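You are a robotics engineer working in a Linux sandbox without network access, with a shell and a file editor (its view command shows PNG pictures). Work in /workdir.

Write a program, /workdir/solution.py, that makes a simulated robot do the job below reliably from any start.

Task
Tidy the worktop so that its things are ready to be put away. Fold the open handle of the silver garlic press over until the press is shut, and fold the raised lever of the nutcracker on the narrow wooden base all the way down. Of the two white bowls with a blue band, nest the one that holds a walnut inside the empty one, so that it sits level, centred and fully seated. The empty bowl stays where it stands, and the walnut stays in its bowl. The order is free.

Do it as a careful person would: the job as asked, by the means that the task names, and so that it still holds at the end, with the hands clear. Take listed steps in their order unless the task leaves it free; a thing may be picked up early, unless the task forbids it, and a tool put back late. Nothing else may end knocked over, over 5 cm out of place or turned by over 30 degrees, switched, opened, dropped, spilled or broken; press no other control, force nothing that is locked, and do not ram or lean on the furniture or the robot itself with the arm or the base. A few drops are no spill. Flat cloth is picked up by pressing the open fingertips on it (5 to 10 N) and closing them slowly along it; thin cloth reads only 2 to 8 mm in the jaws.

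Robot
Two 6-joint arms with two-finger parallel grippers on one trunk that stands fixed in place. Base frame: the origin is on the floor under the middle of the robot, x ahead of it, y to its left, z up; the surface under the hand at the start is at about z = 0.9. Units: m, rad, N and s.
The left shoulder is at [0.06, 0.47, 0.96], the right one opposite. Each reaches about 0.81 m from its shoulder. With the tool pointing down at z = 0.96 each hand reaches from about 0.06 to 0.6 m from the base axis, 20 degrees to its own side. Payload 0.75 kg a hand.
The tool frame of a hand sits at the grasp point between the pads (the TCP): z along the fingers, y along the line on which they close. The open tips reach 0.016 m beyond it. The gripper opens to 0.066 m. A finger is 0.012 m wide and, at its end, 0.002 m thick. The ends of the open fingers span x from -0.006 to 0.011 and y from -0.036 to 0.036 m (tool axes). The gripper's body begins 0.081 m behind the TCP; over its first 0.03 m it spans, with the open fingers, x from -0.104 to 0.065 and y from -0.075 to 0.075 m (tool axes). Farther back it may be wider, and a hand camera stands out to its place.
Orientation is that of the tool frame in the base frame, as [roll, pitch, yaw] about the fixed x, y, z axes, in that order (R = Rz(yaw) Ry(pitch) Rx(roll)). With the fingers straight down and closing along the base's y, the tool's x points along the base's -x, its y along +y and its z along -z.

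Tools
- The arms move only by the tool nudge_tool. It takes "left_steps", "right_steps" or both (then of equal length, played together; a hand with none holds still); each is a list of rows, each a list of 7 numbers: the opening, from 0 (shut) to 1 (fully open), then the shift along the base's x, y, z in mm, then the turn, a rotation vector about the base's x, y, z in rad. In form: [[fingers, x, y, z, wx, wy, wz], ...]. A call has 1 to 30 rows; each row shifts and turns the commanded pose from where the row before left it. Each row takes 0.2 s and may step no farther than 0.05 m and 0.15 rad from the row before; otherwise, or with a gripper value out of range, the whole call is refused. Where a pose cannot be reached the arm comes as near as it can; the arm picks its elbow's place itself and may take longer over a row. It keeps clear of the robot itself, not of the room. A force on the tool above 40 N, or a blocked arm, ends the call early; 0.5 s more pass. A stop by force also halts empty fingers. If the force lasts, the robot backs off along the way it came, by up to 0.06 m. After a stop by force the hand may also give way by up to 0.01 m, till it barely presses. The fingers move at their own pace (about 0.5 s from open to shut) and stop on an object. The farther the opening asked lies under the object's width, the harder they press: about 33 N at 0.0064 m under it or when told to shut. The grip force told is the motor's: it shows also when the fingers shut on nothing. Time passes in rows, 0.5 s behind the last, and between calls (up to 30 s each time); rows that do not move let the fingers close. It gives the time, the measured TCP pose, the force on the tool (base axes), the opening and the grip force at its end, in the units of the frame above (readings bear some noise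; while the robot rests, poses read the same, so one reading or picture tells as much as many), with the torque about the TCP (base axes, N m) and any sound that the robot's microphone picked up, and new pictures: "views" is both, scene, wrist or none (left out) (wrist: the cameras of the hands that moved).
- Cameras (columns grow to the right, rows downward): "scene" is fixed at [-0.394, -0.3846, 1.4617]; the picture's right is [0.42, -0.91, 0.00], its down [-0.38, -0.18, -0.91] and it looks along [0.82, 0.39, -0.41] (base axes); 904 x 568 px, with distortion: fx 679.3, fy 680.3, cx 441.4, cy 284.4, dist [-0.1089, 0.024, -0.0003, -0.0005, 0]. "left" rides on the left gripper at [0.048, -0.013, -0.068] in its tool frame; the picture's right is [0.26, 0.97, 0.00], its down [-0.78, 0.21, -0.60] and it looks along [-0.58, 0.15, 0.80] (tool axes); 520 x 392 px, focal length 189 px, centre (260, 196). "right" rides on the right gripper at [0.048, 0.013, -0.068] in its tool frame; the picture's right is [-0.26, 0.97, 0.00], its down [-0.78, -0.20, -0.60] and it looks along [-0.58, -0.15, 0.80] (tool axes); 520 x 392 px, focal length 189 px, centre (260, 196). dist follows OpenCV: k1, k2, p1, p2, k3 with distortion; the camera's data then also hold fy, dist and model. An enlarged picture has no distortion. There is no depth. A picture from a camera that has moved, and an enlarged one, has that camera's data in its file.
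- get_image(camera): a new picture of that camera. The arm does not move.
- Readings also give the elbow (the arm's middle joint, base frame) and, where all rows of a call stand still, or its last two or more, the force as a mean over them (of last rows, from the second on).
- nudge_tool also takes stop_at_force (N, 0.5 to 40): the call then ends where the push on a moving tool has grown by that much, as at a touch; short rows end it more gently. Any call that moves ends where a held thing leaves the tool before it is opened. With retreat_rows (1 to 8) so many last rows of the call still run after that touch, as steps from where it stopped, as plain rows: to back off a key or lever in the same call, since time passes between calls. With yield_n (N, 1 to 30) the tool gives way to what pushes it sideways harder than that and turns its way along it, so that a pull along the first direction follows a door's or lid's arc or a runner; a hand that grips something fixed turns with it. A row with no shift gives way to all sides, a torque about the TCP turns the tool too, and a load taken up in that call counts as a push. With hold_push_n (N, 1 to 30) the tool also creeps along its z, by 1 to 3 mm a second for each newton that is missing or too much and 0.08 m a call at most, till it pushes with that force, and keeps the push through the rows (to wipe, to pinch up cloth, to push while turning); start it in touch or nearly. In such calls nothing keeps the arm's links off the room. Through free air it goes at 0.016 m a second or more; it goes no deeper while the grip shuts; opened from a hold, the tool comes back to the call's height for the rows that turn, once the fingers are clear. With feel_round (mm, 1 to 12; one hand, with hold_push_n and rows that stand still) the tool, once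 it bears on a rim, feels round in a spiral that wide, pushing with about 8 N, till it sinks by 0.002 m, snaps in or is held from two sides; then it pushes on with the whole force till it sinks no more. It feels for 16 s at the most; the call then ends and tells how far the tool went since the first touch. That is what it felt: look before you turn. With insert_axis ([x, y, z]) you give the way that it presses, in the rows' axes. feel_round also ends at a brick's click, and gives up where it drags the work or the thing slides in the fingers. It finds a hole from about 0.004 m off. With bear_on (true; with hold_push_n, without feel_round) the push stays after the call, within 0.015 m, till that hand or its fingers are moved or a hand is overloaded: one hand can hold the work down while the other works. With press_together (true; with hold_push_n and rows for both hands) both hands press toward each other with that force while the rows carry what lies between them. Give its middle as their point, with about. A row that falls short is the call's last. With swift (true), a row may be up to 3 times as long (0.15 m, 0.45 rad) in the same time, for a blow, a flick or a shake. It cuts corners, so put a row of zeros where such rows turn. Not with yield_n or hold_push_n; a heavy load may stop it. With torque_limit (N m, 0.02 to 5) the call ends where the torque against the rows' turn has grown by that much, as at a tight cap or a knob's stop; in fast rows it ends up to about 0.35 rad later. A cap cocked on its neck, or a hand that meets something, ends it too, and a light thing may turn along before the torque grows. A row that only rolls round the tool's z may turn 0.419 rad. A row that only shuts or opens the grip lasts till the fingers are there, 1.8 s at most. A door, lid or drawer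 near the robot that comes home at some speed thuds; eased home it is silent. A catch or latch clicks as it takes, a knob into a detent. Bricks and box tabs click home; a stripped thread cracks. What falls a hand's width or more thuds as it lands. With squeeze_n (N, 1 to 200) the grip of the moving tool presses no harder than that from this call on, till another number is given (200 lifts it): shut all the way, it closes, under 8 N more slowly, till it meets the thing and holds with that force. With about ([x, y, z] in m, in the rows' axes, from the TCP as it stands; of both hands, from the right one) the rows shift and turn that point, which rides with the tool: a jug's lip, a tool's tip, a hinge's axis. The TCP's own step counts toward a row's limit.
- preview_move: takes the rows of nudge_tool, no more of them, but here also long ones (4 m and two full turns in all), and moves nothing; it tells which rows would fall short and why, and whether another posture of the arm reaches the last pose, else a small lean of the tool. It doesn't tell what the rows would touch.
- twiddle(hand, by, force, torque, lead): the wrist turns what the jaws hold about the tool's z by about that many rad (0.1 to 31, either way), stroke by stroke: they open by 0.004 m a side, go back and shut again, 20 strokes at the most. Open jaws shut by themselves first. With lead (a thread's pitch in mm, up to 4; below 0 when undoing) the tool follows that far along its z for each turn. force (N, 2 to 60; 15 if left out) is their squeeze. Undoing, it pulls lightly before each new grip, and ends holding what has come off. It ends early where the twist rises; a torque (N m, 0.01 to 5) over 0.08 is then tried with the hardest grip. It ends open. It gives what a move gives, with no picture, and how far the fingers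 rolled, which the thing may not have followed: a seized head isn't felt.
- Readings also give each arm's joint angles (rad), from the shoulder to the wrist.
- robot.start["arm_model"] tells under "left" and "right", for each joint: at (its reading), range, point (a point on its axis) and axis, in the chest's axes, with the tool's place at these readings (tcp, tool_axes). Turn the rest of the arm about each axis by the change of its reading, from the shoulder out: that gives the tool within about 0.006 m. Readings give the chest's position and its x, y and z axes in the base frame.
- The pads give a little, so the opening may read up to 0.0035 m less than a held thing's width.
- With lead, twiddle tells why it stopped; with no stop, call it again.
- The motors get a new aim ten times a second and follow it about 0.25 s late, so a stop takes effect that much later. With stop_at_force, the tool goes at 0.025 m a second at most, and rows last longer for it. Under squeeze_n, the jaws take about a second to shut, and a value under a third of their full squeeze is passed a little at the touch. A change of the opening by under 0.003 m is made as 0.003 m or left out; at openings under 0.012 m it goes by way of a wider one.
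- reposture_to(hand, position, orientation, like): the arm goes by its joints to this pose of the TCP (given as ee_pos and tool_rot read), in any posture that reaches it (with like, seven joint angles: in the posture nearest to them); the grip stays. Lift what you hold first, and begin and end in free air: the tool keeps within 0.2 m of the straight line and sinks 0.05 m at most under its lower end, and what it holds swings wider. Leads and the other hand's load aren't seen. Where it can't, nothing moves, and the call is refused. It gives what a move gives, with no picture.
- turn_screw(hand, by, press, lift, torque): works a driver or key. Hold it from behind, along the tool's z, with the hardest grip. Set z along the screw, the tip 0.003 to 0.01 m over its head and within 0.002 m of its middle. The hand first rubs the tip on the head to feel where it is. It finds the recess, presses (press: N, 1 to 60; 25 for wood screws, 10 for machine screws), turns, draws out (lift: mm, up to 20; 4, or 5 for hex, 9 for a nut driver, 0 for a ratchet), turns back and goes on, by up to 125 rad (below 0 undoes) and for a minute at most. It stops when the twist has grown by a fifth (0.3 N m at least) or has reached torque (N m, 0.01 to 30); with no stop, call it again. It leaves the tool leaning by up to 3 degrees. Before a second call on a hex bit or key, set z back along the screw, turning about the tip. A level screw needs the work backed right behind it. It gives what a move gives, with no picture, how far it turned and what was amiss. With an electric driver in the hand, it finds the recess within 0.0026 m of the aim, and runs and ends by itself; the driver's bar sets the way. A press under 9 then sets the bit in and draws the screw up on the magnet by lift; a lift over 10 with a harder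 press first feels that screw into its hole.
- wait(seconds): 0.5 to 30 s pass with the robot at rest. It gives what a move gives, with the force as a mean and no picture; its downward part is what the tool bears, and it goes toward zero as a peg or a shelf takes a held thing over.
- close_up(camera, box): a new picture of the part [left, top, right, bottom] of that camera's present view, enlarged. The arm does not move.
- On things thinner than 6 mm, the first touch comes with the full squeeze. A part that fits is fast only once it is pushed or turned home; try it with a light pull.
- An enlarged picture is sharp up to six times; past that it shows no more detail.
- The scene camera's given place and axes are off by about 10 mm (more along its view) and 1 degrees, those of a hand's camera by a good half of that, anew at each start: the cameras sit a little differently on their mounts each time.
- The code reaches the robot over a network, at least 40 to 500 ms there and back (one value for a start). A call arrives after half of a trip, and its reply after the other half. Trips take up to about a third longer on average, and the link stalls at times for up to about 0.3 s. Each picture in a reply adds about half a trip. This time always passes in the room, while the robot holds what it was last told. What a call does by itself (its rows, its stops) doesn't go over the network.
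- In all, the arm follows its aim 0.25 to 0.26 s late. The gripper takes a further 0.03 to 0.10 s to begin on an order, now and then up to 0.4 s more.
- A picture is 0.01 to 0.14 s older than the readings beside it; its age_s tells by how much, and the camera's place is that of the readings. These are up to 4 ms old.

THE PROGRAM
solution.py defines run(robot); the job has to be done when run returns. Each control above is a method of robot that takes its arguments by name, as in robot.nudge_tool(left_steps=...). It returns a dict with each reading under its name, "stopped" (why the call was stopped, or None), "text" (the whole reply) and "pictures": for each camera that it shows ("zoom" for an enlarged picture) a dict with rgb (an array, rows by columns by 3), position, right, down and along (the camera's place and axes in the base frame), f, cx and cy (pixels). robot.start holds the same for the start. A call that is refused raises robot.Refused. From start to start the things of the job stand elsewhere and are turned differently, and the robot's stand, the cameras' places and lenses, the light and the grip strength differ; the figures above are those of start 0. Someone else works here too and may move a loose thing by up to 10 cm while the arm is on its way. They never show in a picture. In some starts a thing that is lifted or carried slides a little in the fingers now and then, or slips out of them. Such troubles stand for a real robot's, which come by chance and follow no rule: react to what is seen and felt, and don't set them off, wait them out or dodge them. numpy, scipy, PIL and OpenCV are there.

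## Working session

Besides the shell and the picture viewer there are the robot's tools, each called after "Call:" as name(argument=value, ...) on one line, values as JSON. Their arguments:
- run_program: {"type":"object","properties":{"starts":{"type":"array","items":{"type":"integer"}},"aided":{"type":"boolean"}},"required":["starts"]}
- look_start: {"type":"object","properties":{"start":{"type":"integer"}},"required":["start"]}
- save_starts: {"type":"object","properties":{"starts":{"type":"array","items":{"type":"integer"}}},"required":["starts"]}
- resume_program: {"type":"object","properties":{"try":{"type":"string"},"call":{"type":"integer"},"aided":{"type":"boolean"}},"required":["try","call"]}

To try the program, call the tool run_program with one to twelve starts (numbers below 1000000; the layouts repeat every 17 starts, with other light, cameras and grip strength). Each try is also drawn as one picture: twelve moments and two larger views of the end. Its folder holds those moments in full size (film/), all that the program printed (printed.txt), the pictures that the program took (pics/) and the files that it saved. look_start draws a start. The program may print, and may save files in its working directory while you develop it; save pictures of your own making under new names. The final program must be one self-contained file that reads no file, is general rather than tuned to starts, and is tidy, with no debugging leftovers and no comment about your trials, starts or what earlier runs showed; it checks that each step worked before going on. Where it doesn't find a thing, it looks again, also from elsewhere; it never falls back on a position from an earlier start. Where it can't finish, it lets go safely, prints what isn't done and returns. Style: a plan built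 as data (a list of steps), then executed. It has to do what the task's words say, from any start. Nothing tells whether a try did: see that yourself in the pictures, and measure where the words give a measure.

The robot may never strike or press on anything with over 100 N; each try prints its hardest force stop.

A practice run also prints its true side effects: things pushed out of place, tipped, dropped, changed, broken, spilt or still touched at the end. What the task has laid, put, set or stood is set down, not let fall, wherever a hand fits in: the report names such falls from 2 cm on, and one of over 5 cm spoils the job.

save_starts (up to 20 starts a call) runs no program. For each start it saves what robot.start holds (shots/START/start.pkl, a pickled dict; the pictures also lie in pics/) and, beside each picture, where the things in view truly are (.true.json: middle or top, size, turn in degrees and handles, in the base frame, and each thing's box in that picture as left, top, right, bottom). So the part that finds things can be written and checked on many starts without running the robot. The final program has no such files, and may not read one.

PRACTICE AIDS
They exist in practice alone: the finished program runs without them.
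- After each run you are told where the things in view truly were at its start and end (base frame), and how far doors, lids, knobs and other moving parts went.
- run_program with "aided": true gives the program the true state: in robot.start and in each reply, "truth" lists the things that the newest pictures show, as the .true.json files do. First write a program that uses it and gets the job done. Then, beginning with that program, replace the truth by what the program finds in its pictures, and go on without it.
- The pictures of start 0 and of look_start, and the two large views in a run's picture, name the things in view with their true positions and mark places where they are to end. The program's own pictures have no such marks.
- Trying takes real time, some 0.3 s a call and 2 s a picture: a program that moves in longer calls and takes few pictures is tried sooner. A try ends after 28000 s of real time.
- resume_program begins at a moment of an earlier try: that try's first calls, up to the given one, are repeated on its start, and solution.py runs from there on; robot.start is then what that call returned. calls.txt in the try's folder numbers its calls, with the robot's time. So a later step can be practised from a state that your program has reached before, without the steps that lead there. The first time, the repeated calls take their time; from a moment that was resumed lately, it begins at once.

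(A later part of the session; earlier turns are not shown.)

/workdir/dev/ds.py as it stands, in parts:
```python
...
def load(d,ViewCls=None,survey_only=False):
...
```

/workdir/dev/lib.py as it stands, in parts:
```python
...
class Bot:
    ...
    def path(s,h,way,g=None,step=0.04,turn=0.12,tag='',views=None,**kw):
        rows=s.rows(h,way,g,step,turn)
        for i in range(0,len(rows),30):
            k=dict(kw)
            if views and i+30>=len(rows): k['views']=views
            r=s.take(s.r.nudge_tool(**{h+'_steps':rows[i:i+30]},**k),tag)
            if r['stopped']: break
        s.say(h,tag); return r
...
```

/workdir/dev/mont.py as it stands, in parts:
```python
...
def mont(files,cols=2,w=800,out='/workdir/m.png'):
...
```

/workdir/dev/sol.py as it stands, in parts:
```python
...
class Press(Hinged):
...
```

```bash
cd /workdir && cat dev/p1_core.py; cat dev/driver.py
```

```text
"""Tidy the worktop: fold the nutcracker's lever, shut the garlic press, nest the bowls.

The arms' readings are some degrees off and the cameras sit loosely on their mounts, so each
hand camera is first placed against its own fingers, and each arm's joint offsets are found
from the grain of the worktop. The things are then found by their shapes in the pictures.
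"""
from collections import namedtuple
from contextlib import suppress
from functools import cached_property, partial

import cv2
import numpy as np
from scipy.optimize import least_squares
from scipy.spatial import ConvexHull
from scipy.spatial.transform import Rotation

TOP = 0.9                       # height of the worktop
FULL_OPENING = 0.066
UP = np.array([0.0, 0.0, 1.0])

LOGGER = [print]  # build: drop
def log(*words): LOGGER[0](*words)  # build: drop
DUMP = []  # build: drop


class Setback(Exception):
    """A step did not go as it should; the message tells what was seen or felt."""


class Impasse(Setback):
    """A step cannot be done as things stand now."""


# ---------------------------------------------------------------- geometry

def unit(v):
    v = np.asarray(v, float)
    return v / np.linalg.norm(v, axis=-1, keepdims=True)


def heading(angle):
    """Level unit vector(s) at this angle from the base's x."""
    angle = np.asarray(angle, float)
    return np.stack([np.cos(angle), np.sin(angle), np.zeros_like(angle)], -1)


def turn(vector):
    """Rotation matrices of rotation vectors."""
    vector = np.array(vector, float)
    matrices = Rotation.from_rotvec(vector.reshape(-1, 3)).as_matrix()
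    return matrices.reshape(*vector.shape, 3)


def pose(place=(0, 0, 0), axes=np.eye(3)):
    """4 x 4 poses from places and rotation matrices."""
    place, axes = np.asarray(place, float), np.asarray(axes, float)
    result = np.zeros(np.broadcast_shapes(place.shape[:-1], axes.shape[:-2]) + (4, 4))
    result[..., :3, :3], result[..., :3, 3], result[..., 3, 3] = axes, place, 1
    return result


def tool_pose(place, along, closing):
    """The tool at a place, its fingers pointing `along` and closing along `closing`."""
    z = unit(along)
    y = unit(closing - z * np.sum(z * closing, -1, keepdims=True))
    y, z = np.broadcast_arrays(y, z)
    return pose(place, np.stack([np.cross(y, z), y, z], -1))


def shifted(poses, shift):
    return pose(poses[..., :3, 3] + shift, poses[..., :3, :3])


def carry(poses, points):
    """Points (n x 3) given in the poses' own axes, in the base frame."""
    return np.asarray(points, float) @ np.swapaxes(poses[..., :3, :3], -1, -2) + poses[..., None, :3, 3]


def step_between(start, end):
    """Shift and rotation vector, in base axes, that lead from one pose to another."""
    rotation = Rotation.from_matrix(end[:3, :3] @ start[:3, :3].T)
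    return end[:3, 3] - start[:3, 3], rotation.as_rotvec()


def stepped(start, shift, rotation):
    return pose(start[:3, 3] + shift, turn(rotation) @ start[:3, :3])


def ramp(value, zero, one):
    return np.clip((value - zero) / (one - zero), 0, 1)


# ---------------------------------------------------------------- pictures

def sample(image, pixels):
    """The image's values at sub-pixel places."""
    flat = np.clip(pixels.reshape(-1, 2), -1e4, 1e4).astype(np.float32)
    grid = np.pad(flat, ((0, -len(flat) % 1024), (0, 0))).reshape(-1, 1024, 2)
    values = cv2.remap(image, grid, None, cv2.INTER_LINEAR, borderMode=cv2.BORDER_REPLICATE)
    return values.reshape(-1, *image.shape[2:])[:len(flat)].reshape(pixels.shape[:-1] + image.shape[2:])


def stated_pose(picture):
    axes = np.column_stack([picture["right"], picture["down"], picture["along"]])
    return pose(picture["position"], Rotation.from_matrix(axes).as_matrix())


class View:
    """A picture with its camera's pose; `hidden` holds solids that may stand before the scene."""

    def __init__(self, picture, camera, hidden=()):
        self.picture, self.rgb, self.camera, self.hidden = picture, picture["rgb"], camera, hidden
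        self.focal = np.array([picture["f"], picture.get("fy", picture["f"])], float)
        self.centre = np.array([picture["cx"], picture["cy"]], float)
        self.radial = np.array(picture.get("dist", [0, 0]), float)[:2]
        self.size = np.array(self.rgb.shape[1::-1])

    @property
    def origin(self):
        return self.camera[:3, 3]

    def depth(self, points):
        return (points - self.origin) @ self.camera[:3, 2]

    def project(self, points):
        local = (points - self.origin) @ self.camera[:3, :3]
        flat = local[..., :2] / np.maximum(local[..., 2:], 1e-3)
        if self.radial.any():
            square = np.minimum(np.sum(flat ** 2, -1, keepdims=True), 1.5)
            flat = flat * (1 + self.radial[0] * square + self.radial[1] * square ** 2)
        return flat * self.focal + self.centre

    def shows(self, points):
        return (sample(self.open_area, self.project(points)) > 0.99) & (self.depth(points) > 0.02)

    @cached_property
    def open_area(self):
        area = np.zeros(self.rgb.shape[:2], np.float32)
        area[2:-2, 2:-2] = 1
        for solid in self.hidden:
            ahead = solid[self.depth(solid) > 0.004]
            if len(ahead) > 2:
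                outline = cv2.convexHull(np.clip(self.project(ahead), -8000, 8000).astype(np.int32))
                cv2.fillConvexPoly(area, outline, 0)
        return area

    @cached_property
    def grey(self):
        return self.rgb.astype(np.float32).mean(2)

    @cached_property
    def materials(self):
        """For each material, how much each pixel looks like it. The speckled worktop gives the neutral colour."""
        across, down = np.gradient(np.log(self.grey + 12))
        a, b, c = (cv2.GaussianBlur(v, (0, 0), 1.3) for v in (across ** 2, across * down, down ** 2))
        rough = np.sqrt(np.maximum((a + c) / 2 - np.hypot((a - c) / 2, b), 0)) * self.open_area
        rough /= np.percentile(rough[self.open_area > 0], 80)
        colour = cv2.GaussianBlur(self.rgb.astype(np.float32), (0, 0), 0.6) / self.rgb[rough > 1].mean(0)
        light = colour.mean(2)
        warm = (colour[..., 0] - colour[..., 2]) / (3 * light + 0.3)
        neutral = ramp(np.abs(warm + 0.05), 0.15, 0.07)
        wood = ramp(warm, 0.02, 0.1) * ramp(warm, 0.32, 0.24) * ramp(light, 0.4, 1.1)
        plain = ramp(rough, 0.5, 0.2)
        maps = dict(blue=ramp(warm, -0.08, -0.25), wood=wood, plain_wood=plain * wood, dark=ramp(light, 1.3, 0.2),
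                    pale=neutral * ramp(np.sqrt(light), 0.8, 1.7), plain_pale=plain * neutral * ramp(light, 0.6, 1.1),
                    plain=plain, brown=ramp(warm, 0.04, 0.1))
        return {name: image.astype(np.float32) for name, image in maps.items()}


# ---------------------------------------------------------------- arms

def finger_solids(width):
    """Points, in tool axes, that enclose each finger."""
    sections = [(0.018, -0.004, 0.009, 0.005), (-0.025, -0.018, 0.019, 0.02),
                (-0.045, -0.025, 0.027, 0.036), (-0.085, -0.03, 0.034, 0.045)]
    z, back, front, thick = np.array(sections).T
    levels = np.linspace(z[0], z[-1], 22)
    back, front, thick = (np.interp(-levels, -z, v) for v in (back, front, thick))
    points = np.array([(x, width / 2 + y, level)
                       for level, b, f, t in zip(levels, back, front, thick)
                       for x in np.linspace(b, f, 4) for y in (-0.001, t)])
    return [points, points * [1, -1, 1]]


class Arm:
    """One arm: its kinematics, its calibration and its moves. Poses are true ones unless named read."""

    JOINTS = [0, 1, 3, 4, 5, 6]
    ROW_SHIFT, ROW_TURN = 0.045, 0.14
    SLACK = np.array([0.003, 0.02, 0.008, 0.006, 0.006, 0.008])    # how far friction lets each joint trail

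    def __init__(self, robot, side):
        self.robot, self.side, self.reply = robot, side, robot.start
        model = robot.start["arm_model"][side]
        chest = np.array(robot.start["chest position"])
        self.at = np.array(model["at"])[self.JOINTS]
        self.limits = np.array(model["range"])[self.JOINTS]
        self.points = np.array(model["point"])[self.JOINTS] + chest
        self.axes = unit(np.array(model["axis"])[self.JOINTS])
        self.home = pose(model["tcp"] + chest,
                         Rotation.from_matrix(np.transpose(model["tool_axes"])).as_matrix())
        self.shoulder, elbow, wrist = self.points[[1, 2, 4]]
        self.upper, self.fore, self.hand = np.linalg.norm(
            [elbow - self.shoulder, wrist - elbow, self.home[:3, 3] - wrist], axis=1)
        senses = [UP, (0, -1, 0), (0, 1, 0), wrist - elbow, (0, 1, 0), self.home[:3, 2]]
        self.signs = np.sign(np.sum(self.axes * senses, 1))
        self.home_angles = self._link_angles(self.home)[0]
        self.command = self.read_pose
        self.lead = np.zeros(6)         # how far each joint's command has gone into that slack
        self.opening, self.stops = 1.0, 0
        self.stated_mount = np.linalg.inv(self.read_pose) @ stated_pose(robot.start["pictures"][side])
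        self.placed_mount = self.stated_mount
        self.errors = np.zeros(12)      # joint offsets, shift of the whole arm, turn of the camera

    # readings

    @property
    def joints(self):
        return np.array(self.reply[self.side + "_joint angles"])[self.JOINTS]

    @property
    def width(self):
        return self.reply[self.side + "_grip_width"]

    @property
    def read_pose(self):
        return pose(self.reply[self.side + "_ee_pos"],
                    Rotation.from_euler("xyz", self.reply[self.side + "_tool_rot"]).as_matrix())

    @property
    def pose(self):
        return self.correction(self.joints) @ self.read_pose

    # kinematics

    def forward(self, joints):
        rotations = turn(self.axes * (joints - self.at)[..., None])
        links = pose(self.points - (rotations @ self.points[..., None])[..., 0], rotations)
        result = self.home
        for k in reversed(range(6)):
            result = links[..., k, :, :] @ result
        return result

    def _link_angles(self, poses):
        x, y, z, place = np.moveaxis(poses[..., :3, :], -1, 0)
        wrist = place - self.hand * z - self.shoulder
        span = np.linalg.norm(wrist, axis=-1)
        bend = np.arccos(np.clip((span ** 2 - self.upper ** 2 - self.fore ** 2)
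                                 / (2 * self.upper * self.fore), -1, 1))
        swing = np.arctan2(wrist[..., 1], wrist[..., 0])
        rise = np.arcsin(wrist[..., 2] / span) + np.arctan2(self.fore * np.sin(bend),
                                                            self.upper + self.fore * np.cos(bend))
        ahead = heading(swing) * np.cos(rise - bend)[..., None] + UP * np.sin(rise - bend)[..., None]
        left = heading(swing + np.pi / 2)
        above = np.cross(ahead, left)
        roll = np.arctan2(np.sum(left * z, -1), -np.sum(above * z, -1))
        pitch = np.arccos(np.clip(np.sum(ahead * z, -1), -1, 1))
        twist = np.arctan2(np.sum(ahead * y, -1), -np.sum(ahead * x, -1))
        return np.stack([swing, rise, bend, roll, pitch, twist], -1), span

    def inverse(self, poses):
        return self.at + self.signs * (self._link_angles(poses)[0] - self.home_angles)

    def forearm(self, poses):
        """The places of the elbow and the wrist."""
        swing, rise = np.moveaxis(self._link_angles(poses)[0][..., :2, None], -2, 0)
        upper = heading(swing[..., 0]) * np.cos(rise) + UP * np.sin(rise)
        return self.shoulder + self.upper * upper, poses[..., :3, 3] - self.hand * poses[..., :3, 2]

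    def ease(self, poses):
        """How well poses suit the arm: 1 with room to spare, below 0 where it cannot take them."""
        poses = shifted(poses, -self.errors[6:9])
        angles, span = self._link_angles(poses)
        joints = self.inverse(poses) - self.errors[:6]
        to_limit = np.minimum(joints - self.limits[:, 0], self.limits[:, 1] - joints)
        return np.minimum.reduce([
            (self.upper + self.fore - 0.008 - span) / 0.07, (span - 0.2) / 0.08,
            (angles[..., 4] - 0.25) / 0.3, (np.delete(to_limit, 2, -1).min(-1) - 0.08) / 0.3,
            np.ones_like(span)])

    def correction(self, joints, errors=None):
        """What turns the read pose at these joint angles into the true one."""
        errors = self.errors if errors is None else errors
        return pose(errors[6:9]) @ self.forward(joints + errors[:6]) @ np.linalg.inv(self.forward(joints))

    def as_read(self, target):
        joints = self.inverse(shifted(target, -self.errors[6:9])) - self.errors[:6]
        return np.linalg.inv(self.correction(joints)) @ target

    # the hand's camera

    def mount(self, errors=None):
        """The camera's pose in tool axes. Its turn is about the fingertips, against which it was placed."""
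        rotation = turn((self.errors if errors is None else errors)[9:])
        tips = np.array([0, 0, 0.012])
        return pose(tips - rotation @ tips, rotation) @ self.placed_mount

    def read_pose_of(self, picture):
        return stated_pose(picture) @ np.linalg.inv(self.stated_mount)

    def view(self, picture, joints=None, hidden=()):
        tool = self.correction(self.joints if joints is None else joints) @ self.read_pose_of(picture)
        return View(picture, tool @ self.mount(), [*(carry(tool, f) for f in finger_solids(self.width)), *hidden])

    def own_view(self):
        """What the camera has in sight with the fingers open, in tool axes."""
        return View(self.robot.start["pictures"][self.side], self.mount(), finger_solids(FULL_OPENING))

    # moves

    def _play(self, rows):
        for first in range(0, len(rows), 30):
            chunk = rows[first:first + 30]
            self.reply = self.robot.nudge_tool(**{self.side + "_steps": chunk})
            if self.reply["stopped"]:
                self.command, self.lead = self.read_pose, np.zeros(6)
                raise Setback(self.reply["stopped"])
            for row in chunk:
                self.command = stepped(self.command, np.array(row[1:4]) / 1000, row[4:])

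    def _command(self, commands, pace):
        rows, last = [], self.command
        for command in commands:
            shift, rotation = step_between(last, command)
            count = int(np.ceil(max(np.linalg.norm(shift) / (self.ROW_SHIFT * pace),
                                    np.linalg.norm(rotation) / (self.ROW_TURN * pace), 1)))
            rows += [[self.opening, *(1000 * shift / count).tolist(), *(rotation / count).tolist()]] * count
            self.lead = np.clip(self.lead + self.inverse(command) - self.inverse(last), -self.SLACK, self.SLACK)
            last = command
        self._play(rows + [[self.opening, 0, 0, 0, 0, 0, 0]])

    def follow(self, path):
        """Go briskly through these poses in free air."""
        self._command([self.as_read(target) for target in path], 0.8)

    def track(self, path):
        """Go through closely spaced poses, each from where the tool has got to, taking up the slack first."""
        for target in path:
            here, there = self.inverse(self.pose), self.inverse(target)
            limit = 4 * np.abs(there - here)
            slack = np.clip(self.SLACK * np.sign(there - here) - self.lead, -limit, limit)
            self._creep([stepped(self.command, *step_between(self.pose, self.forward(joints + slack)))
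                         for joints in (here, there)])

    def nudge(self, shift):
        self._creep([shifted(self.command, shift)])

    def _creep(self, commands):
        """Move slowly. Friction alone can read as a high force in a stretched arm, so a lone stop is let pass."""
        try:
            self._command(commands, 0.25)
            self.stops = max(self.stops - 0.5, 0)
        except Setback as setback:
            self.stops += 1
            if "force" not in str(setback) or self.stops > 3:
                self.stops = 0
                raise

    def settle(self, target, within):
        """Take up what the soft joints leave between the tool and its target."""
        for _ in range(4):
            shift, rotation = step_between(self.pose, target)
            if np.linalg.norm(shift) > within or np.linalg.norm(rotation) > 10 * within:
                self.track([target])

    def grip(self, width):
        self.opening = float(min(width / FULL_OPENING, 1))
        self._play([[self.opening, 0, 0, 0, 0, 0, 0]])


# ---------------------------------------------------------------- calibration

def finger_outline(width):
    """Points on the fingers' outlines as the hand's camera sees them, their directions, and points inside."""
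    edges = [((0.0074, 0.0036, 0.016), (0.0177, 0.0196, -0.029), 22),
             ((-0.0019, 0, 0.016), (-0.0206, 0.0049, -0.039), 28),
             ((-0.0019, 0, 0.016), (0.0074, 0, 0.016), 8)]
    aside = np.array([0, width / 2, 0])
    points = np.vstack([np.linspace(a, b, n + 2)[1:-1] for a, b, n in edges]) + aside
    directions = np.vstack([np.tile(unit(np.subtract(b, a)), (n, 1)) for a, b, n in edges])
    inside = np.tile(aside + [0.002, 0.004, -0.004], (len(points), 1))
    return [np.vstack([v, v * [1, -1, 1]]) for v in (points, directions, inside)]


def edge_normals(view, points, directions, inside):
    """Pixels of edge points, and unit normals there that point away from the inside."""
    pixels = view.project(points)
    along = view.project(points + 1e-4 * directions) - pixels
    normals = unit(along[:, ::-1] * [1, -1] + 1e-12)
    outward = np.sum((pixels - view.project(inside)) * normals, 1)
    return pixels, normals * np.where(outward < 0, -1, 1)[:, None]


def place_hand_camera(arm, pictures):
    """Find the camera's true place on its mount from the open fingers, which stand still in its pictures."""
    view = View(pictures[0], arm.stated_mount)
    greys = np.array([View(p, None).grey for p in pictures])
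    logs = np.log(greys / np.median(greys, (1, 2), keepdims=True) + 0.1)
    grain = np.array([np.abs(cv2.GaussianBlur(g, (0, 0), 0.7) - cv2.GaussianBlur(g, (0, 0), 1.6)) for g in logs])
    background = np.sort(logs, 0)[len(logs) // 2:].mean(0)
    points, directions, inside = finger_outline(FULL_OPENING)
    normals = edge_normals(view, points, directions, inside)[1]
    across, along = np.arange(-0.021, 0.022, 0.0015), np.arange(-0.03, 0.031, 0.0025)
    shifts = np.stack(np.meshgrid(across, across, along), -1).reshape(-1, 3) @ view.camera[:3, :3].T
    pixels = view.project(points - shifts[:, None])
    soft = cv2.GaussianBlur(background + 6 * np.median(grain, 0), (0, 0), 1.2)
    contrast = np.clip(sample(soft, pixels + 3 * normals) - sample(soft, pixels - 3 * normals), -0.7, 0.7)
    change = np.append(shifts[contrast.mean(1).argmax()], np.zeros(3))

    def seen_from(change):
        return View(pictures[0], stepped(arm.stated_mount, change[:3], change[3:]))

    for reach in (5, 3, 2):
        pixels, normals = edge_normals(seen_from(change), points, directions, inside)
        offsets = np.arange(-reach - 1, reach + 1.01, 0.25)
        profiles = sample(np.exp(background), pixels[:, None] + offsets[:, None] * normals[:, None])
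        found = pixels + offsets[4:-4][(profiles[:, 8:] - profiles[:, :-8]).argmax(1), None] * normals
        fit = least_squares(
            lambda c: np.append(np.sum((seen_from(c).project(points) - found) * normals, 1), c[3:] / 0.015),
            change, loss="soft_l1", f_scale=0.5, x_scale=[0.001] * 3 + [0.01] * 3)
        change = fit.x
    if np.mean(np.abs(fit.fun) < 1) < 0.7:
        raise Setback(f"the {arm.side} camera does not show its fingers clearly")
    arm.placed_mount = seen_from(change).camera


class GrainMap:
    """Finds the arms' errors by matching the worktop's grain between the hands' pictures."""

    SPREAD = np.array([0.02, 0.02, 0.02, 0.05, 0.05, 0.05, 0.003, 0.003, 0.006, 0.005, 0.005, 0.005])
    HALF = 220      # half the side, in mm, of the patch of worktop that a picture gives

    def __init__(self, arms):
        self.arms, self.shots, self.matches = arms, [], []
        self.detector, self.matcher = cv2.SIFT_create(1500), cv2.BFMatcher()

    def add(self, arm, picture, joints=None):
        """Take in a picture of a hand at rest; gives the number of earlier ones that it overlaps."""
        joints = arm.joints if joints is None else joints
        view = arm.view(picture, joints)
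        corner = np.append(view.origin[:2] + 0.2 * view.camera[:2, 2] - self.HALF / 1000, TOP)
        steps = np.arange(2 * self.HALF) / 1000
        patch = corner + np.stack([*np.meshgrid(steps, steps), np.zeros((len(steps),) * 2)], -1)
        usable = cv2.erode(view.shows(patch).astype(np.uint8), np.ones((7, 7)))
        keys, marks = self.detector.detectAndCompute(sample(view.grey, view.project(patch)).astype(np.uint8), usable)
        if len(keys) < 50:
            return 0
        places = corner + np.array([(*key.pt, 0) for key in keys]) / 1000
        shot = dict(arm=self.arms.index(arm), joints=joints, read=arm.read_pose_of(picture), marks=marks,
                    places=places, rays=unit(places - view.origin) @ view.camera[:3, :3])
        distances = [np.linalg.norm(old["places"].mean(0) - places.mean(0)) for old in self.shots]
        found = [self._match(shot, k) for k in np.argsort(distances)[:6]]
        found = [match for match in found if match is not None]
        self.shots.append(shot)
        self.matches += found
        return len(found)

    def _match(self, shot, index):
        old = self.shots[index]
        pairs = [(a.queryIdx, a.trainIdx) for a, b in self.matcher.knnMatch(shot["marks"], old["marks"], k=2)
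                 if a.distance < 0.75 * b.distance]
        here, there = np.array(pairs, int).reshape(-1, 2).T
        near = np.linalg.norm(shot["places"][here] - old["places"][there], axis=1) < 0.08
        here, there = here[near], there[near]
        if len(here) < 20:
            return None
        _, agree = cv2.findHomography(1000 * shot["places"][here, :2], 1000 * old["places"][there, :2],
                                      cv2.RANSAC, 1.5)
        good = np.flatnonzero(agree)
        if len(good) < 20:
            return None
        good = good[np.linspace(0, len(good) - 1, min(len(good), 40)).astype(int)]
        return (np.tile([len(self.shots), index], (len(good), 1)),
                np.stack([shot["rays"][here[good]], old["rays"][there[good]]], 1))

    def solve(self):
        """Set the arms' errors so that matched marks fall on the same spots of the worktop."""
        if not self.matches:
            return
        shots, rays = (np.concatenate(part) for part in zip(*self.matches))
        owner, joints, read = (np.array([s[key] for s in self.shots]) for key in ("arm", "joints", "read"))

        def misfit(scaled):
            cameras = np.empty_like(read)
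            for k, (arm, errors) in enumerate(zip(self.arms, scaled.reshape(-1, 12) * self.SPREAD)):
                own = owner == k
                if own.any():
                    cameras[own] = arm.correction(joints[own], errors) @ read[own] @ arm.mount(errors)
            origins = cameras[shots, :3, 3]
            directions = (cameras[shots, :3, :3] @ rays[..., None])[..., 0]
            lengths = (TOP - origins[..., 2:]) / directions[..., 2:]
            spots = (origins + lengths * directions)[..., :2]
            gaps = ((spots[:, 0] - spots[:, 1]) / lengths.mean(1) / 0.004).ravel()
            return np.concatenate([gaps / (1 + gaps ** 2) ** 0.25 / 3, scaled])

        start = np.concatenate([arm.errors / self.SPREAD for arm in self.arms])
        result = least_squares(misfit, start, max_nfev=20, ftol=1e-4).x.reshape(-1, 12) * self.SPREAD
        for arm, errors in zip(self.arms, result):
            arm.errors = errors
import sys; sys.path.insert(0,'/workdir/dev')
import p4_job, traceback, pickle, time
from p4_job import *
np.set_printoptions(precision=3,suppress=True,linewidth=170)
LOG=open('log.txt','w'); NOW=[0,0]
LOGGER[0]=lambda *a: print(f'[{NOW[0]:.0f}s #{NOW[1]}]',*a,file=LOG,flush=True)
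REC=[]
class Spy:
    def __init__(s,r): s.r=r; s.start=r.start; s.Refused=r.Refused
    def __getattr__(s,n):
        f=getattr(s.r,n)
        def g(**k):
            NOW[1]+=1
            r=f(**k); NOW[0]=r.get('time_s',NOW[0])
            if 'truth' in r:
                T=r['truth']; TRUTH[0]=T if isinstance(T,list) else T['things']
            if r.get('stopped'): log('STOPPED',r['stopped'])
            if n=='nudge_tool': REC.append((NOW[1],k,{a:b for a,b in r.items() if a not in('pictures','truth')}))
            return r
        return g
def run(robot):
    t=time.process_time()
    try: p4_job.run(Spy(robot))
    finally:
        log('cpu',time.process_time()-t)
        for d in DUMP:
            for k in ('materials','grey','open_area'): d[2].__dict__.pop(k,None)
        pickle.dump(DUMP,open('dump.pkl','wb')); pickle.dump(REC,open('rec.pkl','wb'))
```

```bash
cd /workdir && ls runs | tail -12; for r in runs/020*138* runs/020*148*; do echo == $r; cut -c1-170 $r/log.txt | grep -v "^ *[0-9.]* *  empty\|watch" ; done
```

```text
018_start143
019_start122
019_start125
019_start141
020_start136
020_start138
020_start140
020_start144
020_start145
020_start147
020_start148
020_start150
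== runs/020_start138
[41s #23]    nutcracker score 0.87 share 0.84 [ 0.681 -0.265  3.127  1.389]
[41s #23]    nutcracker score 0.61 share 0.44 [ 0.724 -0.265  3.128  1.548]
[41s #23]    nutcracker score 0.60 share 0.61 [ 0.474 -0.263 -0.01   1.535]
[41s #23]    nutcracker score 0.55 share 0.42 [ 0.384 -0.263 -0.003  1.293]
[41s #23]    garlic press score 0.74 share 0.89 [0.441 0.103 1.545 2.608]
[41s #23]    garlic press score 0.51 share 0.46 [0.435 0.146 1.462 2.562]
[41s #23]    garlic press score 0.49 share 0.45 [ 0.471 -0.018  5.128  2.787]
[41s #23]    bowl with the walnut score 0.90 share 0.97 [ 0.659 -0.052  0.972  0.004 -0.007]
[41s #23]    bowl with the walnut score 0.70 share 0.98 [ 0.374 -0.196  0.971 -0.006 -0.008]
[41s #23]    walnut [ 0.659 -0.052  0.972] 0.0
[41s #23]    walnut [ 0.374 -0.196  0.971] 0.54864216
[56s #25]    nutcracker score 0.91 share 0.40 [ 0.73  -0.265  3.13  -0.01 ]
[56s #25]    nutcracker score 0.72 share 0.90 [ 0.679 -0.265  3.129  1.408]
[56s #25] angle nutcracker 80.68423005162758
[56s #25] right [ 0.728  0.633 -0.262] [ 0.141  0.641 -0.754] [array([1.   , 0.024, 0.025, 0.005])]
[70s #28] confirm nutcracker share 0.77 moved 0.5
[79s #34] confirm nutcracker share 0.58 moved 1.0
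[138s #63]    nutcracker score 0.79 share 0.65 [ 0.676 -0.264  3.13  -0.133]
[138s #63] angle nutcracker -7.640404487379137
[149s #66]    garlic press score 0.95 share 0.85 [0.441 0.102 1.545 2.621]
[149s #66]    garlic press score 0.48 share 0.74 [0.445 0.092 1.584 2.639]
[149s #66] angle garlic press 150.1915540583081
[149s #66] left [ 0.755 -0.433 -0.492] [ 0.766 -0.019 -0.643] [array([0.784, 0.023, 0.079, 0.177])]
[165s #70] confirm garlic press share 0.77 moved 1.4
[173s #76] confirm garlic press share 0.48 moved 2.5
[251s #117]    garlic press score 0.56 share 0.40 [0.444 0.169 1.854 0.125]
[265s #122] SETBACK the garlic press is not where it was
[307s #145]    garlic press score 0.88 share 0.82 [0.446 0.104 1.668 0.016]
[307s #145]    garlic press score 0.82 share 0.68 [0.428 0.292 4.806 0.016]
[307s #145]    garlic press score 0.52 share 0.56 [0.434 0.22  4.817 0.036]
[326s #148]    garlic press score 0.82 share 0.49 [0.45  0.104 1.772 0.083]
[326s #148]    garlic press score 0.52 share 0.68 [0.455 0.043 1.68  0.013]
[326s #148] angle garlic press 0.7573985077070294
[335s #151]    bowl with the walnut score 0.84 share 0.98 [ 0.374 -0.196  0.972  0.005  0.001]
[335s #151] right [array([0.532, 0.034, 0.024, 0.034]), array([170., -15.])]
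[355s #158]    empty [ 0.658 -0.05   0.972] 0.96 rel [-284.461 -146.269   -0.029] [0.282 0.085]
[355s #159] confirm bowl with the walnut share 0.98 moved 0.5
[362s #163] confirm bowl with the walnut share 0.74 moved 0.9
[367s #166] width 0.0054
[372s #170]    empty [ 0.658 -0.05   0.972] 0.97 rel [-282.503 -146.899   21.175] [-0.253 -0.6  ]
[375s #172]    empty [ 0.658 -0.05   0.972] 0.97 rel [-263.503 -134.538   13.885] [-0.153  0.012]
[377s #174]    empty [ 0.658 -0.05   0.972] 0.97 rel [-242.395 -123.55    25.023] [-0.548  0.757]
[380s #176]    empty [ 0.658 -0.051  0.972] 0.97 rel [-218.736 -111.259   29.773] [ 0.356 -0.2  ]
[382s #178]    empty [ 0.658 -0.051  0.972] 0.97 rel [-197.916  -99.96    21.159] [ 0.1   -0.152]
[384s #180]    empty [ 0.658 -0.051  0.972] 0.98 rel [-176.116  -90.183   16.183] [-0.246  0.721]
[387s #182]    empty [ 0.658 -0.051  0.972] 0.98 rel [-152.051  -76.63    28.269] [-0.315  0.052]
[389s #184]    empty [ 0.658 -0.051  0.972] 0.98 rel [-131.605  -68.221   47.753] [-0.237  0.135]
[392s #186]    empty [ 0.659 -0.051  0.972] 0.98 rel [-110.012  -54.667   68.287] [-0.614  0.271]
[394s #188]    empty [ 0.658 -0.051  0.972] 0.95 rel [-89.893 -47.122  76.832] [4.818 5.247]
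[397s #190]    empty [ 0.658 -0.051  0.972] 0.96 rel [-58.868 -41.137  83.356] [ 1.137 -1.115]
[400s #192]    empty [ 0.658 -0.051  0.972] 0.95 rel [-40.781 -25.905  85.199] [-0.522  0.337]
[402s #194]    empty [ 0.658 -0.051  0.972] 0.96 rel [-19.515 -10.744  82.607] [-0.389 -0.1  ]
[405s #196]    empty [ 0.658 -0.051  0.972] 0.96 rel [ 4.216 -2.864 75.664] [-0.05   0.282]
[407s #198]    empty [ 0.658 -0.051  0.972] 0.96 rel [ 0.285  3.52  69.269] [-0.234 -0.045]
[409s #200]    empty [ 0.658 -0.051  0.972] 0.97 rel [-1.341  0.753 63.474] [ 0.445 -0.087]
[412s #202]    empty [ 0.658 -0.051  0.972] 0.97 rel [-1.301 -1.476 52.094] [0.211 0.121]
[414s #204]    empty [ 0.658 -0.05   0.972] 0.95 rel [-0.457  0.984 43.555] [ 0.222 -0.245]
[427s #215] stack [ 0.661 -0.051  0.969] rise 18.5 share 0.96 [-0.512 -0.911]
[448s #224]    bowl with the walnut score 0.85 share 0.96 [ 0.662 -0.049  0.988  0.001 -0.008]
[448s #224]    bowl with the walnut score 0.53 share 0.44 [ 0.694 -0.035  0.983 -0.023  0.025]
[448s #224] stack [ 0.662 -0.049  0.97 ] rise 18.0 share 0.97 [ 0.061 -0.399]
[448s #224]    walnut [ 0.662 -0.049  0.988] 0.0
[455s #226]    bowl with the walnut score 0.82 share 0.99 [ 0.661 -0.049  0.988  0.001 -0.004]
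[455s #226]    walnut [ 0.661 -0.049  0.988] 0.0
[460s #228]    bowl with the walnut score 0.85 share 0.95 [ 0.661 -0.049  0.988  0.001 -0.   ]
[460s #228]    walnut [ 0.661 -0.049  0.988] 0.06923146
[466s #230]    bowl with the walnut score 0.81 share 0.98 [ 0.662 -0.049  0.988  0.004 -0.004]
[466s #230]    walnut [ 0.662 -0.049  0.988] 0.09322786
[473s #232]    bowl with the walnut score 0.86 share 0.96 [ 0.661 -0.049  0.988  0.002 -0.003]
[473s #232]    walnut [ 0.661 -0.049  0.988] 0.11954919
[473s #232]    walnut [ 0.661 -0.049  0.988] 0.11954919
[479s #234]    bowl with the walnut score 0.84 share 0.97 [ 0.662 -0.049  0.987  0.006 -0.008]
[479s #234]    walnut [ 0.662 -0.049  0.987] 0.0872718
[486s #236]    bowl with the walnut score 0.90 share 0.97 [ 0.661 -0.048  0.988  0.004 -0.004]
[486s #236]    walnut [ 0.661 -0.048  0.988] 0.10586334
[492s #238]    bowl with the walnut score 0.83 share 0.97 [ 0.662 -0.049  0.988  0.005 -0.007]
[492s #238]    walnut [ 0.662 -0.049  0.988] 0.09451958
[499s #240]    bowl with the walnut score 0.87 share 0.96 [ 0.661 -0.049  0.988  0.002 -0.003]
[499s #240]    walnut [ 0.661 -0.049  0.988] 0.111401655
[505s #241] cpu 48.730085283
== runs/020_start148
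[36s #23]    nutcracker score 0.92 share 0.87 [ 0.637 -0.229  3.123  1.388]
[36s #23]    nutcracker score 0.65 share 0.48 [ 0.701 -0.231  3.122  1.081]
[36s #23]    nutcracker score 0.60 share 0.46 [ 0.34  -0.225 -0.013  1.423]
[36s #23]    nutcracker score 0.59 share 0.70 [ 0.43  -0.225 -0.018  1.554]
[36s #23]    garlic press score 0.70 share 0.88 [0.4   0.139 1.544 2.619]
[36s #23]    garlic press score 0.49 share 0.43 [0.417 0.03  5.004 2.734]
[36s #23]    bowl with the walnut score 0.85 share 0.97 [ 0.583  0.126  0.971  0.004 -0.002]
[36s #23]    bowl with the walnut score 0.70 share 0.97 [ 0.331 -0.159  0.971 -0.001  0.001]
[36s #23]    walnut [0.583 0.126 0.971] 0.0
[36s #23]    walnut [ 0.331 -0.159  0.971] 0.5611649
[57s #26]    nutcracker score 0.95 share 0.87 [ 0.637 -0.228  3.125  1.397]
[57s #26] angle nutcracker 80.03643583085294
[57s #26] right [ 0.597  0.633 -0.492] [ 0.144  0.641 -0.754] [array([0.922, 0.024, 0.026, 0.012])]
[69s #29] confirm nutcracker share 0.77 moved 1.1
[77s #35] confirm nutcracker share 0.57 moved 1.9
[126s #62]    nutcracker score 0.93 share 0.41 [ 0.685 -0.227  3.128  0.037]
[126s #62]    nutcracker score 0.75 share 0.63 [ 0.634 -0.227  3.126 -0.131]
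[126s #62] angle nutcracker -7.53102957070219
[136s #65]    garlic press score 0.96 share 0.92 [0.399 0.14  1.538 2.612]
[136s #65] angle garlic press 149.63698706413498
[136s #65] left [ 0.755 -0.347 -0.557] [ 0.766 -0.025 -0.643] [array([1.   , 0.024, 0.078, 0.173])]
[150s #68] confirm garlic press share 0.75 moved 1.6
[160s #76] confirm garlic press share 0.55 moved 3.2
[229s #117]    garlic press score 0.78 share 0.45 [0.448 0.172 1.654 1.998]
[229s #117]    garlic press score 0.61 share 0.49 [0.449 0.099 1.62  0.438]
[233s #119]    garlic press score 0.82 share 0.45 [0.4   0.153 1.682 0.084]
[233s #119]    garlic press score 0.63 share 0.43 [0.45  0.08  1.627 1.377]
[241s #122] SETBACK the garlic press is not where it was
[278s #145]    garlic press score 0.75 share 0.71 [0.39  0.348 4.776 0.019]
[278s #145]    garlic press score 0.75 share 0.85 [0.404 0.141 1.644 0.023]
[278s #145]    garlic press score 0.63 share 0.40 [ 0.24  -0.043  1.581 -0.231]
[295s #148]    garlic press score 0.55 share 0.50 [0.446 0.129 1.632 1.43 ]
[298s #150]    garlic press score 0.68 share 0.61 [0.41  0.142 1.633 0.575]
[298s #150]    garlic press score 0.49 share 0.57 [0.49  0.153 1.649 2.095]
[298s #150] angle garlic press 32.93314985819047
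[298s #150] left [ 0.744  0.369 -0.557] [ 0.765  0.048 -0.643] [array([1.   , 0.031, 0.12 , 0.176])]
[307s #153] confirm garlic press share 0.39 moved 0.7
[314s #159] confirm garlic press share 0.26 moved 4.3
[344s #177]    garlic press score 0.76 share 0.78 [0.393 0.127 1.731 0.002]
[344s #177] angle garlic press 0.1083023730171385
[354s #180]    bowl with the walnut score 0.88 share 0.88 [ 0.33  -0.158  0.972 -0.004  0.005]
[354s #180] left [array([0.882, 0.047, 0.033, 0.04 ]), array([178.,   0.])]
[376s #187]    empty [0.584 0.13  0.971] 0.99 rel [-253.357 -288.685    1.108] [-0.24   0.307]
[376s #188] confirm bowl with the walnut share 0.96 moved 3.8
[381s #192] confirm bowl with the walnut share 0.57 moved 3.2
[385s #195] width 0.0034
[389s #199]    empty [0.584 0.13  0.971] 0.99 rel [-252.077 -287.878   19.759] [-0.132 -0.144]
[391s #201]    empty [0.584 0.13  0.971] 0.99 rel [-238.198 -269.184   21.969] [-0.302  0.113]
[393s #203]    empty [0.584 0.13  0.971] 0.99 rel [-220.67  -253.804   21.535] [-0.019 -0.23 ]
[395s #205]    empty [0.584 0.13  0.971] 0.98 rel [-206.173 -234.421   21.89 ] [0.055 0.002]
[397s #207]    empty [0.584 0.13  0.971] 0.99 rel [-191.149 -216.747   20.744] [ 0.085 -0.186]
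[399s #209]    empty [0.583 0.13  0.971] 0.98 rel [-172.929 -199.246   22.742] [-0.073 -0.249]
[401s #211]    empty [0.584 0.13  0.971] 0.98 rel [-155.361 -180.552   20.915] [-0.5   -0.118]
[403s #213]    empty [0.584 0.13  0.971] 0.98 rel [-143.241 -165.442   20.869] [-0.049  0.351]
[405s #215]    empty [0.584 0.13  0.971] 0.99 rel [-127.869 -145.551   23.108] [ 0.047 -0.136]
[407s #217]    empty [0.584 0.13  0.971] 0.98 rel [-109.635 -127.71    41.174] [-0.01   0.118]
[409s #219]    empty [0.584 0.13  0.971] 0.97 rel [ -95.3   -114.29    64.166] [-0.459  0.141]
[411s #221]    empty [0.584 0.13  0.971] 0.97 rel [-79.961 -88.444  81.075] [-2.239  1.29 ]
[413s #223]    empty [0.583 0.13  0.971] 0.97 rel [-64.322 -72.011  88.903] [-0.029 -0.597]
[415s #225]    empty [0.584 0.13  0.971] 0.99 rel [-48.513 -57.685  91.468] [-0.061 -0.397]
[417s #227]    empty [0.584 0.13  0.971] 0.99 rel [-28.559 -37.788  90.311] [-0.144 -0.29 ]
[418s #229]    empty [0.583 0.13  0.971] 0.99 rel [-16.497 -18.435  86.574] [-0.142 -0.114]
[420s #231]    empty [0.583 0.13  0.971] 0.96 rel [ 0.601 -3.167 67.401] [0.185 0.533]
[422s #233]    empty [0.583 0.13  0.971] 0.95 rel [ 0.99  -0.167 75.069] [0.534 0.277]
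[424s #235]    empty [0.583 0.13  0.971] 0.93 rel [ 0.697  2.504 63.908] [ 0.181 -0.296]
[426s #237]    empty [0.583 0.13  0.971] 0.98 rel [-1.599  0.809 49.497] [-0.452 -0.369]
[428s #239]    empty [0.583 0.13  0.971] 0.98 rel [ 0.425  1.179 37.038] [-0.055 -0.296]
[437s #249] stack [0.585 0.127 0.97 ] rise 27.4 share 0.94 [-0.575 -1.926]
[437s #249] twist [-0.137  9.5  ]
[441s #252] width 0.0036
[446s #256]    empty [0.584 0.126 0.97 ] 0.95 rel [-0.098  4.702 52.553] [1.468 1.639]
[448s #258]    empty [0.584 0.126 0.97 ] 0.98 rel [ 0.544  1.377 47.41 ] [-0.388 -0.441]
[450s #260]    empty [0.585 0.126 0.97 ] 0.97 rel [-0.499  0.208 40.299] [-0.197 -0.391]
[461s #271] stack [0.584 0.124 0.971] rise 17.5 share 0.94 [0.2   0.386]
[477s #279]    bowl with the walnut score 0.89 share 0.95 [ 0.583  0.123  0.987 -0.006 -0.001]
[477s #279] stack [0.583 0.123 0.969] rise 18.1 share 0.98 [-0.291 -0.054]
[477s #279]    walnut [0.583 0.123 0.987] 0.3450605
[484s #280] cpu 51.663951541
```

```bash
cd /workdir && cat dev/d3.py dev/ov.py dev/mont.py
```

```text
import sys,pickle; sys.path.insert(0,'/workdir/dev')
from p4_job import *
from ov import overlay
from mont import mont
LOGGER[0]=lambda *a:None
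np.set_printoptions(precision=3,suppress=True,linewidth=170)
ims=[]
for d in sys.argv[1:]:
    D=pickle.load(open(f'/workdir/runs/{d}/dump.pkl','rb'))
    for e in D:
        if e[0]=='look' and 'press' in e[1] and e[3][3]<1:
            p=Press(); v=e[2]; p.state=e[3]
            s=recognise(p,[v],e[3][:2]-.13,e[3][:2]+.13,*p.likely())[0]
            print(d,v.origin,e[3],s)
            ims+= [overlay(v,[(p,s)],k=4)[::-1,::-1].copy()]
mont(ims,1,1100)
from p2_see import *
def overlay(v,things,k=3,crop=True,pad=20):
    im=cv2.resize(np.ascontiguousarray(v.rgb[:,:,::-1]),None,fx=k,fy=k,interpolation=cv2.INTER_CUBIC); U=[]
    for th,st in things:
        for fr,parts in zip(th.frames(st),th.PARTS):
            eye=(v.origin-fr[:3,3])@fr[:3,:3]
            for part in parts:
                for m,p,d,i in part.edges(eye):
                    if len(p):
                        P=carry(fr,p); u=v.project(P[v.shows(P)]); U.append(u)
                        for a in u*k+(k-1)/2: cv2.circle(im,tuple(a.round().astype(int)),1,(0,0,255),-1)
    U=np.vstack(U) if U else []
    if crop and len(U):
        lo=np.maximum(U.min(0)-pad,0).astype(int)*k; hi=(U.max(0)+pad).astype(int)*k; im=im[lo[1]:hi[1],lo[0]:hi[0]]
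    return im
import sys,cv2,numpy as np
def mont(files,cols=2,w=800,out='/workdir/m.png'):
    ims=[]
    for f in files:
        im=cv2.imread(f) if isinstance(f,str) else f
        im=cv2.resize(im,(w,int(im.shape[0]*w/im.shape[1])),interpolation=cv2.INTER_AREA)
        if isinstance(f,str): cv2.putText(im,f.split('/')[-1][:-4],(5,18),0,0.6,(0,0,255),2)
        ims.append(im)
    h=max(i.shape[0] for i in ims); ims=[np.pad(i,((0,h-i.shape[0]),(0,0),(0,0))) for i in ims]
    while len(ims)%cols: ims.append(np.zeros_like(ims[0]))
    cv2.imwrite(out,np.vstack([np.hstack(ims[i:i+cols]) for i in range(0,len(ims),cols)]))
if __name__=='__main__': mont(sys.argv[3:],int(sys.argv[1]),int(sys.argv[2]))
```

```bash
cd /workdir && cat > dev/d5.py <<'E'
import sys,pickle; sys.path.insert(0,'/workdir/dev')
from p4_job import *
from ov import overlay
from mont import mont
LOGGER[0]=lambda *a:None
np.set_printoptions(precision=3,suppress=True,linewidth=170)
ims=[]
for d in sys.argv[1:]:
    D=pickle.load(open(f'/workdir/runs/{d}/dump.pkl','rb'))
    for e in D:
        if e[0]=='look' and 'press' in e[1] and e[3][3]<1:
            p=Press(); v=e[2]; p.state=e[3]
            print(d,v.origin,e[3],[t for t in e[-1] if 'press' in str(t.get('name'))])
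            ims+= [cv2.resize(v.rgb[:,:,::-1].copy(),None,fx=1.3,fy=1.3)]
mont(ims,3,676)
E
python3 dev/d5.py 020_start138 020_start148
```

```text
020_start138 [0.289 0.165 1.045] [0.441 0.102 1.545 0.   ] [{'name': 'garlic press handle', 'centre': [0.437, 0.178, 0.931], 'handles': [[0.43, 0.242, 0.934]], 'moves': 'turns', 'axis': [0.99, 0.11, 0.0], 'pivot': [0.445, 0.108, 0.931], 'now': -0.0, 'shut_open': [0.0, 150.0]}, {'name': 'garlic press', 'centre': [0.436, 0.191, 0.914], 'size': [0.162, 0.032, 0.028], 'yaw': -84.0, 'tilt': 0, 'foot_top_z': [0.9, 0.928]}]
020_start138 [0.292 0.222 1.038] [0.441 0.102 1.545 0.   ] [{'name': 'garlic press handle', 'centre': [0.437, 0.178, 0.931], 'handles': [[0.43, 0.242, 0.934]], 'moves': 'turns', 'axis': [0.99, 0.11, 0.0], 'pivot': [0.445, 0.108, 0.931], 'now': -0.0, 'shut_open': [0.0, 150.0]}, {'name': 'garlic press', 'centre': [0.436, 0.191, 0.914], 'size': [0.162, 0.032, 0.028], 'yaw': -84.0, 'tilt': 0, 'foot_top_z': [0.9, 0.928]}]
020_start138 [0.329 0.212 1.067] [0.441 0.102 1.545 0.   ] [{'name': 'garlic press handle', 'centre': [0.437, 0.178, 0.931], 'handles': [[0.43, 0.242, 0.934]], 'moves': 'turns', 'axis': [0.99, 0.11, 0.0], 'pivot': [0.445, 0.108, 0.931], 'now': -0.0, 'shut_open': [0.0, 150.0]}, {'name': 'garlic press', 'centre': [0.436, 0.191, 0.914], 'size': [0.162, 0.032, 0.028], 'yaw': -84.0, 'tilt': 0, 'foot_top_z': [0.9, 0.928]}]
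020_start138 [0.286 0.189 1.042] [0.446 0.104 1.668 0.016] [{'name': 'garlic press handle', 'centre': [0.437, 0.178, 0.931], 'handles': [[0.43, 0.242, 0.934]], 'moves': 'turns', 'axis': [0.99, 0.11, 0.0], 'pivot': [0.445, 0.108, 0.931], 'now': -0.0, 'shut_open': [0.0, 150.0]}, {'name': 'garlic press', 'centre': [0.436, 0.191, 0.914], 'size': [0.162, 0.032, 0.028], 'yaw': -84.0, 'tilt': 0, 'foot_top_z': [0.9, 0.928]}]
020_start148 [0.246 0.202 1.043] [0.399 0.14  1.538 0.   ] [{'name': 'garlic press handle', 'centre': [0.388, 0.217, 0.931], 'handles': [[0.383, 0.281, 0.934]], 'moves': 'turns', 'axis': [1.0, 0.08, 0.0], 'pivot': [0.394, 0.147, 0.931], 'now': -0.0, 'shut_open': [0.0, 150.0]}, {'name': 'garlic press', 'centre': [0.387, 0.231, 0.914], 'size': [0.162, 0.032, 0.028], 'yaw': -85.0, 'tilt': 0, 'foot_top_z': [0.9, 0.928]}]
020_start148 [0.251 0.259 1.039] [0.399 0.14  1.538 0.   ] [{'name': 'garlic press handle', 'centre': [0.388, 0.217, 0.931], 'handles': [[0.383, 0.281, 0.934]], 'moves': 'turns', 'axis': [1.0, 0.08, 0.0], 'pivot': [0.394, 0.147, 0.931], 'now': -0.0, 'shut_open': [0.0, 150.0]}, {'name': 'garlic press', 'centre': [0.387, 0.231, 0.914], 'size': [0.162, 0.032, 0.028], 'yaw': -85.0, 'tilt': 0, 'foot_top_z': [0.9, 0.928]}]
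020_start148 [0.283 0.252 1.078] [0.399 0.14  1.538 0.   ] [{'name': 'garlic press handle', 'centre': [0.388, 0.217, 0.931], 'handles': [[0.383, 0.281, 0.934]], 'moves': 'turns', 'axis': [1.0, 0.08, 0.0], 'pivot': [0.394, 0.147, 0.931], 'now': -0.0, 'shut_open': [0.0, 150.0]}, {'name': 'garlic press', 'centre': [0.387, 0.231, 0.914], 'size': [0.162, 0.032, 0.028], 'yaw': -85.0, 'tilt': 0, 'foot_top_z': [0.9, 0.928]}]
020_start148 [0.251 0.228 1.045] [0.404 0.141 1.644 0.023] [{'name': 'garlic press handle', 'centre': [0.388, 0.217, 0.931], 'handles': [[0.383, 0.281, 0.934]], 'moves': 'turns', 'axis': [1.0, 0.08, 0.0], 'pivot': [0.394, 0.147, 0.931], 'now': -0.0, 'shut_open': [0.0, 150.0]}, {'name': 'garlic press', 'centre': [0.387, 0.231, 0.914], 'size': [0.162, 0.032, 0.028], 'yaw': -85.0, 'tilt': 0, 'foot_top_z': [0.9, 0.928]}]
020_start148 [0.221 0.222 1.001] [0.404 0.141 1.644 0.023] [{'name': 'garlic press handle', 'centre': [0.388, 0.217, 0.931], 'handles': [[0.383, 0.281, 0.934]], 'moves': 'turns', 'axis': [1.0, 0.08, 0.0], 'pivot': [0.394, 0.147, 0.931], 'now': -0.0, 'shut_open': [0.0, 150.0]}, {'name': 'garlic press', 'centre': [0.387, 0.231, 0.914], 'size': [0.162, 0.032, 0.028], 'yaw': -85.0, 'tilt': 0, 'foot_top_z': [0.9, 0.928]}]
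020_start148 [0.254 0.226 1.043] [0.41  0.142 1.633 0.   ] [{'name': 'garlic press handle', 'centre': [0.368, 0.216, 0.931], 'handles': [[0.357, 0.28, 0.934]], 'moves': 'turns', 'axis': [0.98, 0.17, 0.0], 'pivot': [0.38, 0.147, 0.931], 'now': -0.0, 'shut_open': [0.0, 150.0]}, {'name': 'garlic press', 'centre': [0.365, 0.23, 0.914], 'size': [0.162, 0.032, 0.028], 'yaw': -80.0, 'tilt': 0, 'foot_top_z': [0.9, 0.928]}]
020_start148 [0.293 0.233 1.075] [0.41  0.142 1.633 0.   ] [{'name': 'garlic press handle', 'centre': [0.368, 0.216, 0.931], 'handles': [[0.357, 0.28, 0.934]], 'moves': 'turns', 'axis': [0.98, 0.17, 0.0], 'pivot': [0.38, 0.147, 0.931], 'now': -0.0, 'shut_open': [0.0, 150.0]}, {'name': 'garlic press', 'centre': [0.365, 0.23, 0.914], 'size': [0.162, 0.032, 0.028], 'yaw': -80.0, 'tilt': 0, 'foot_top_z': [0.9, 0.928]}]
```

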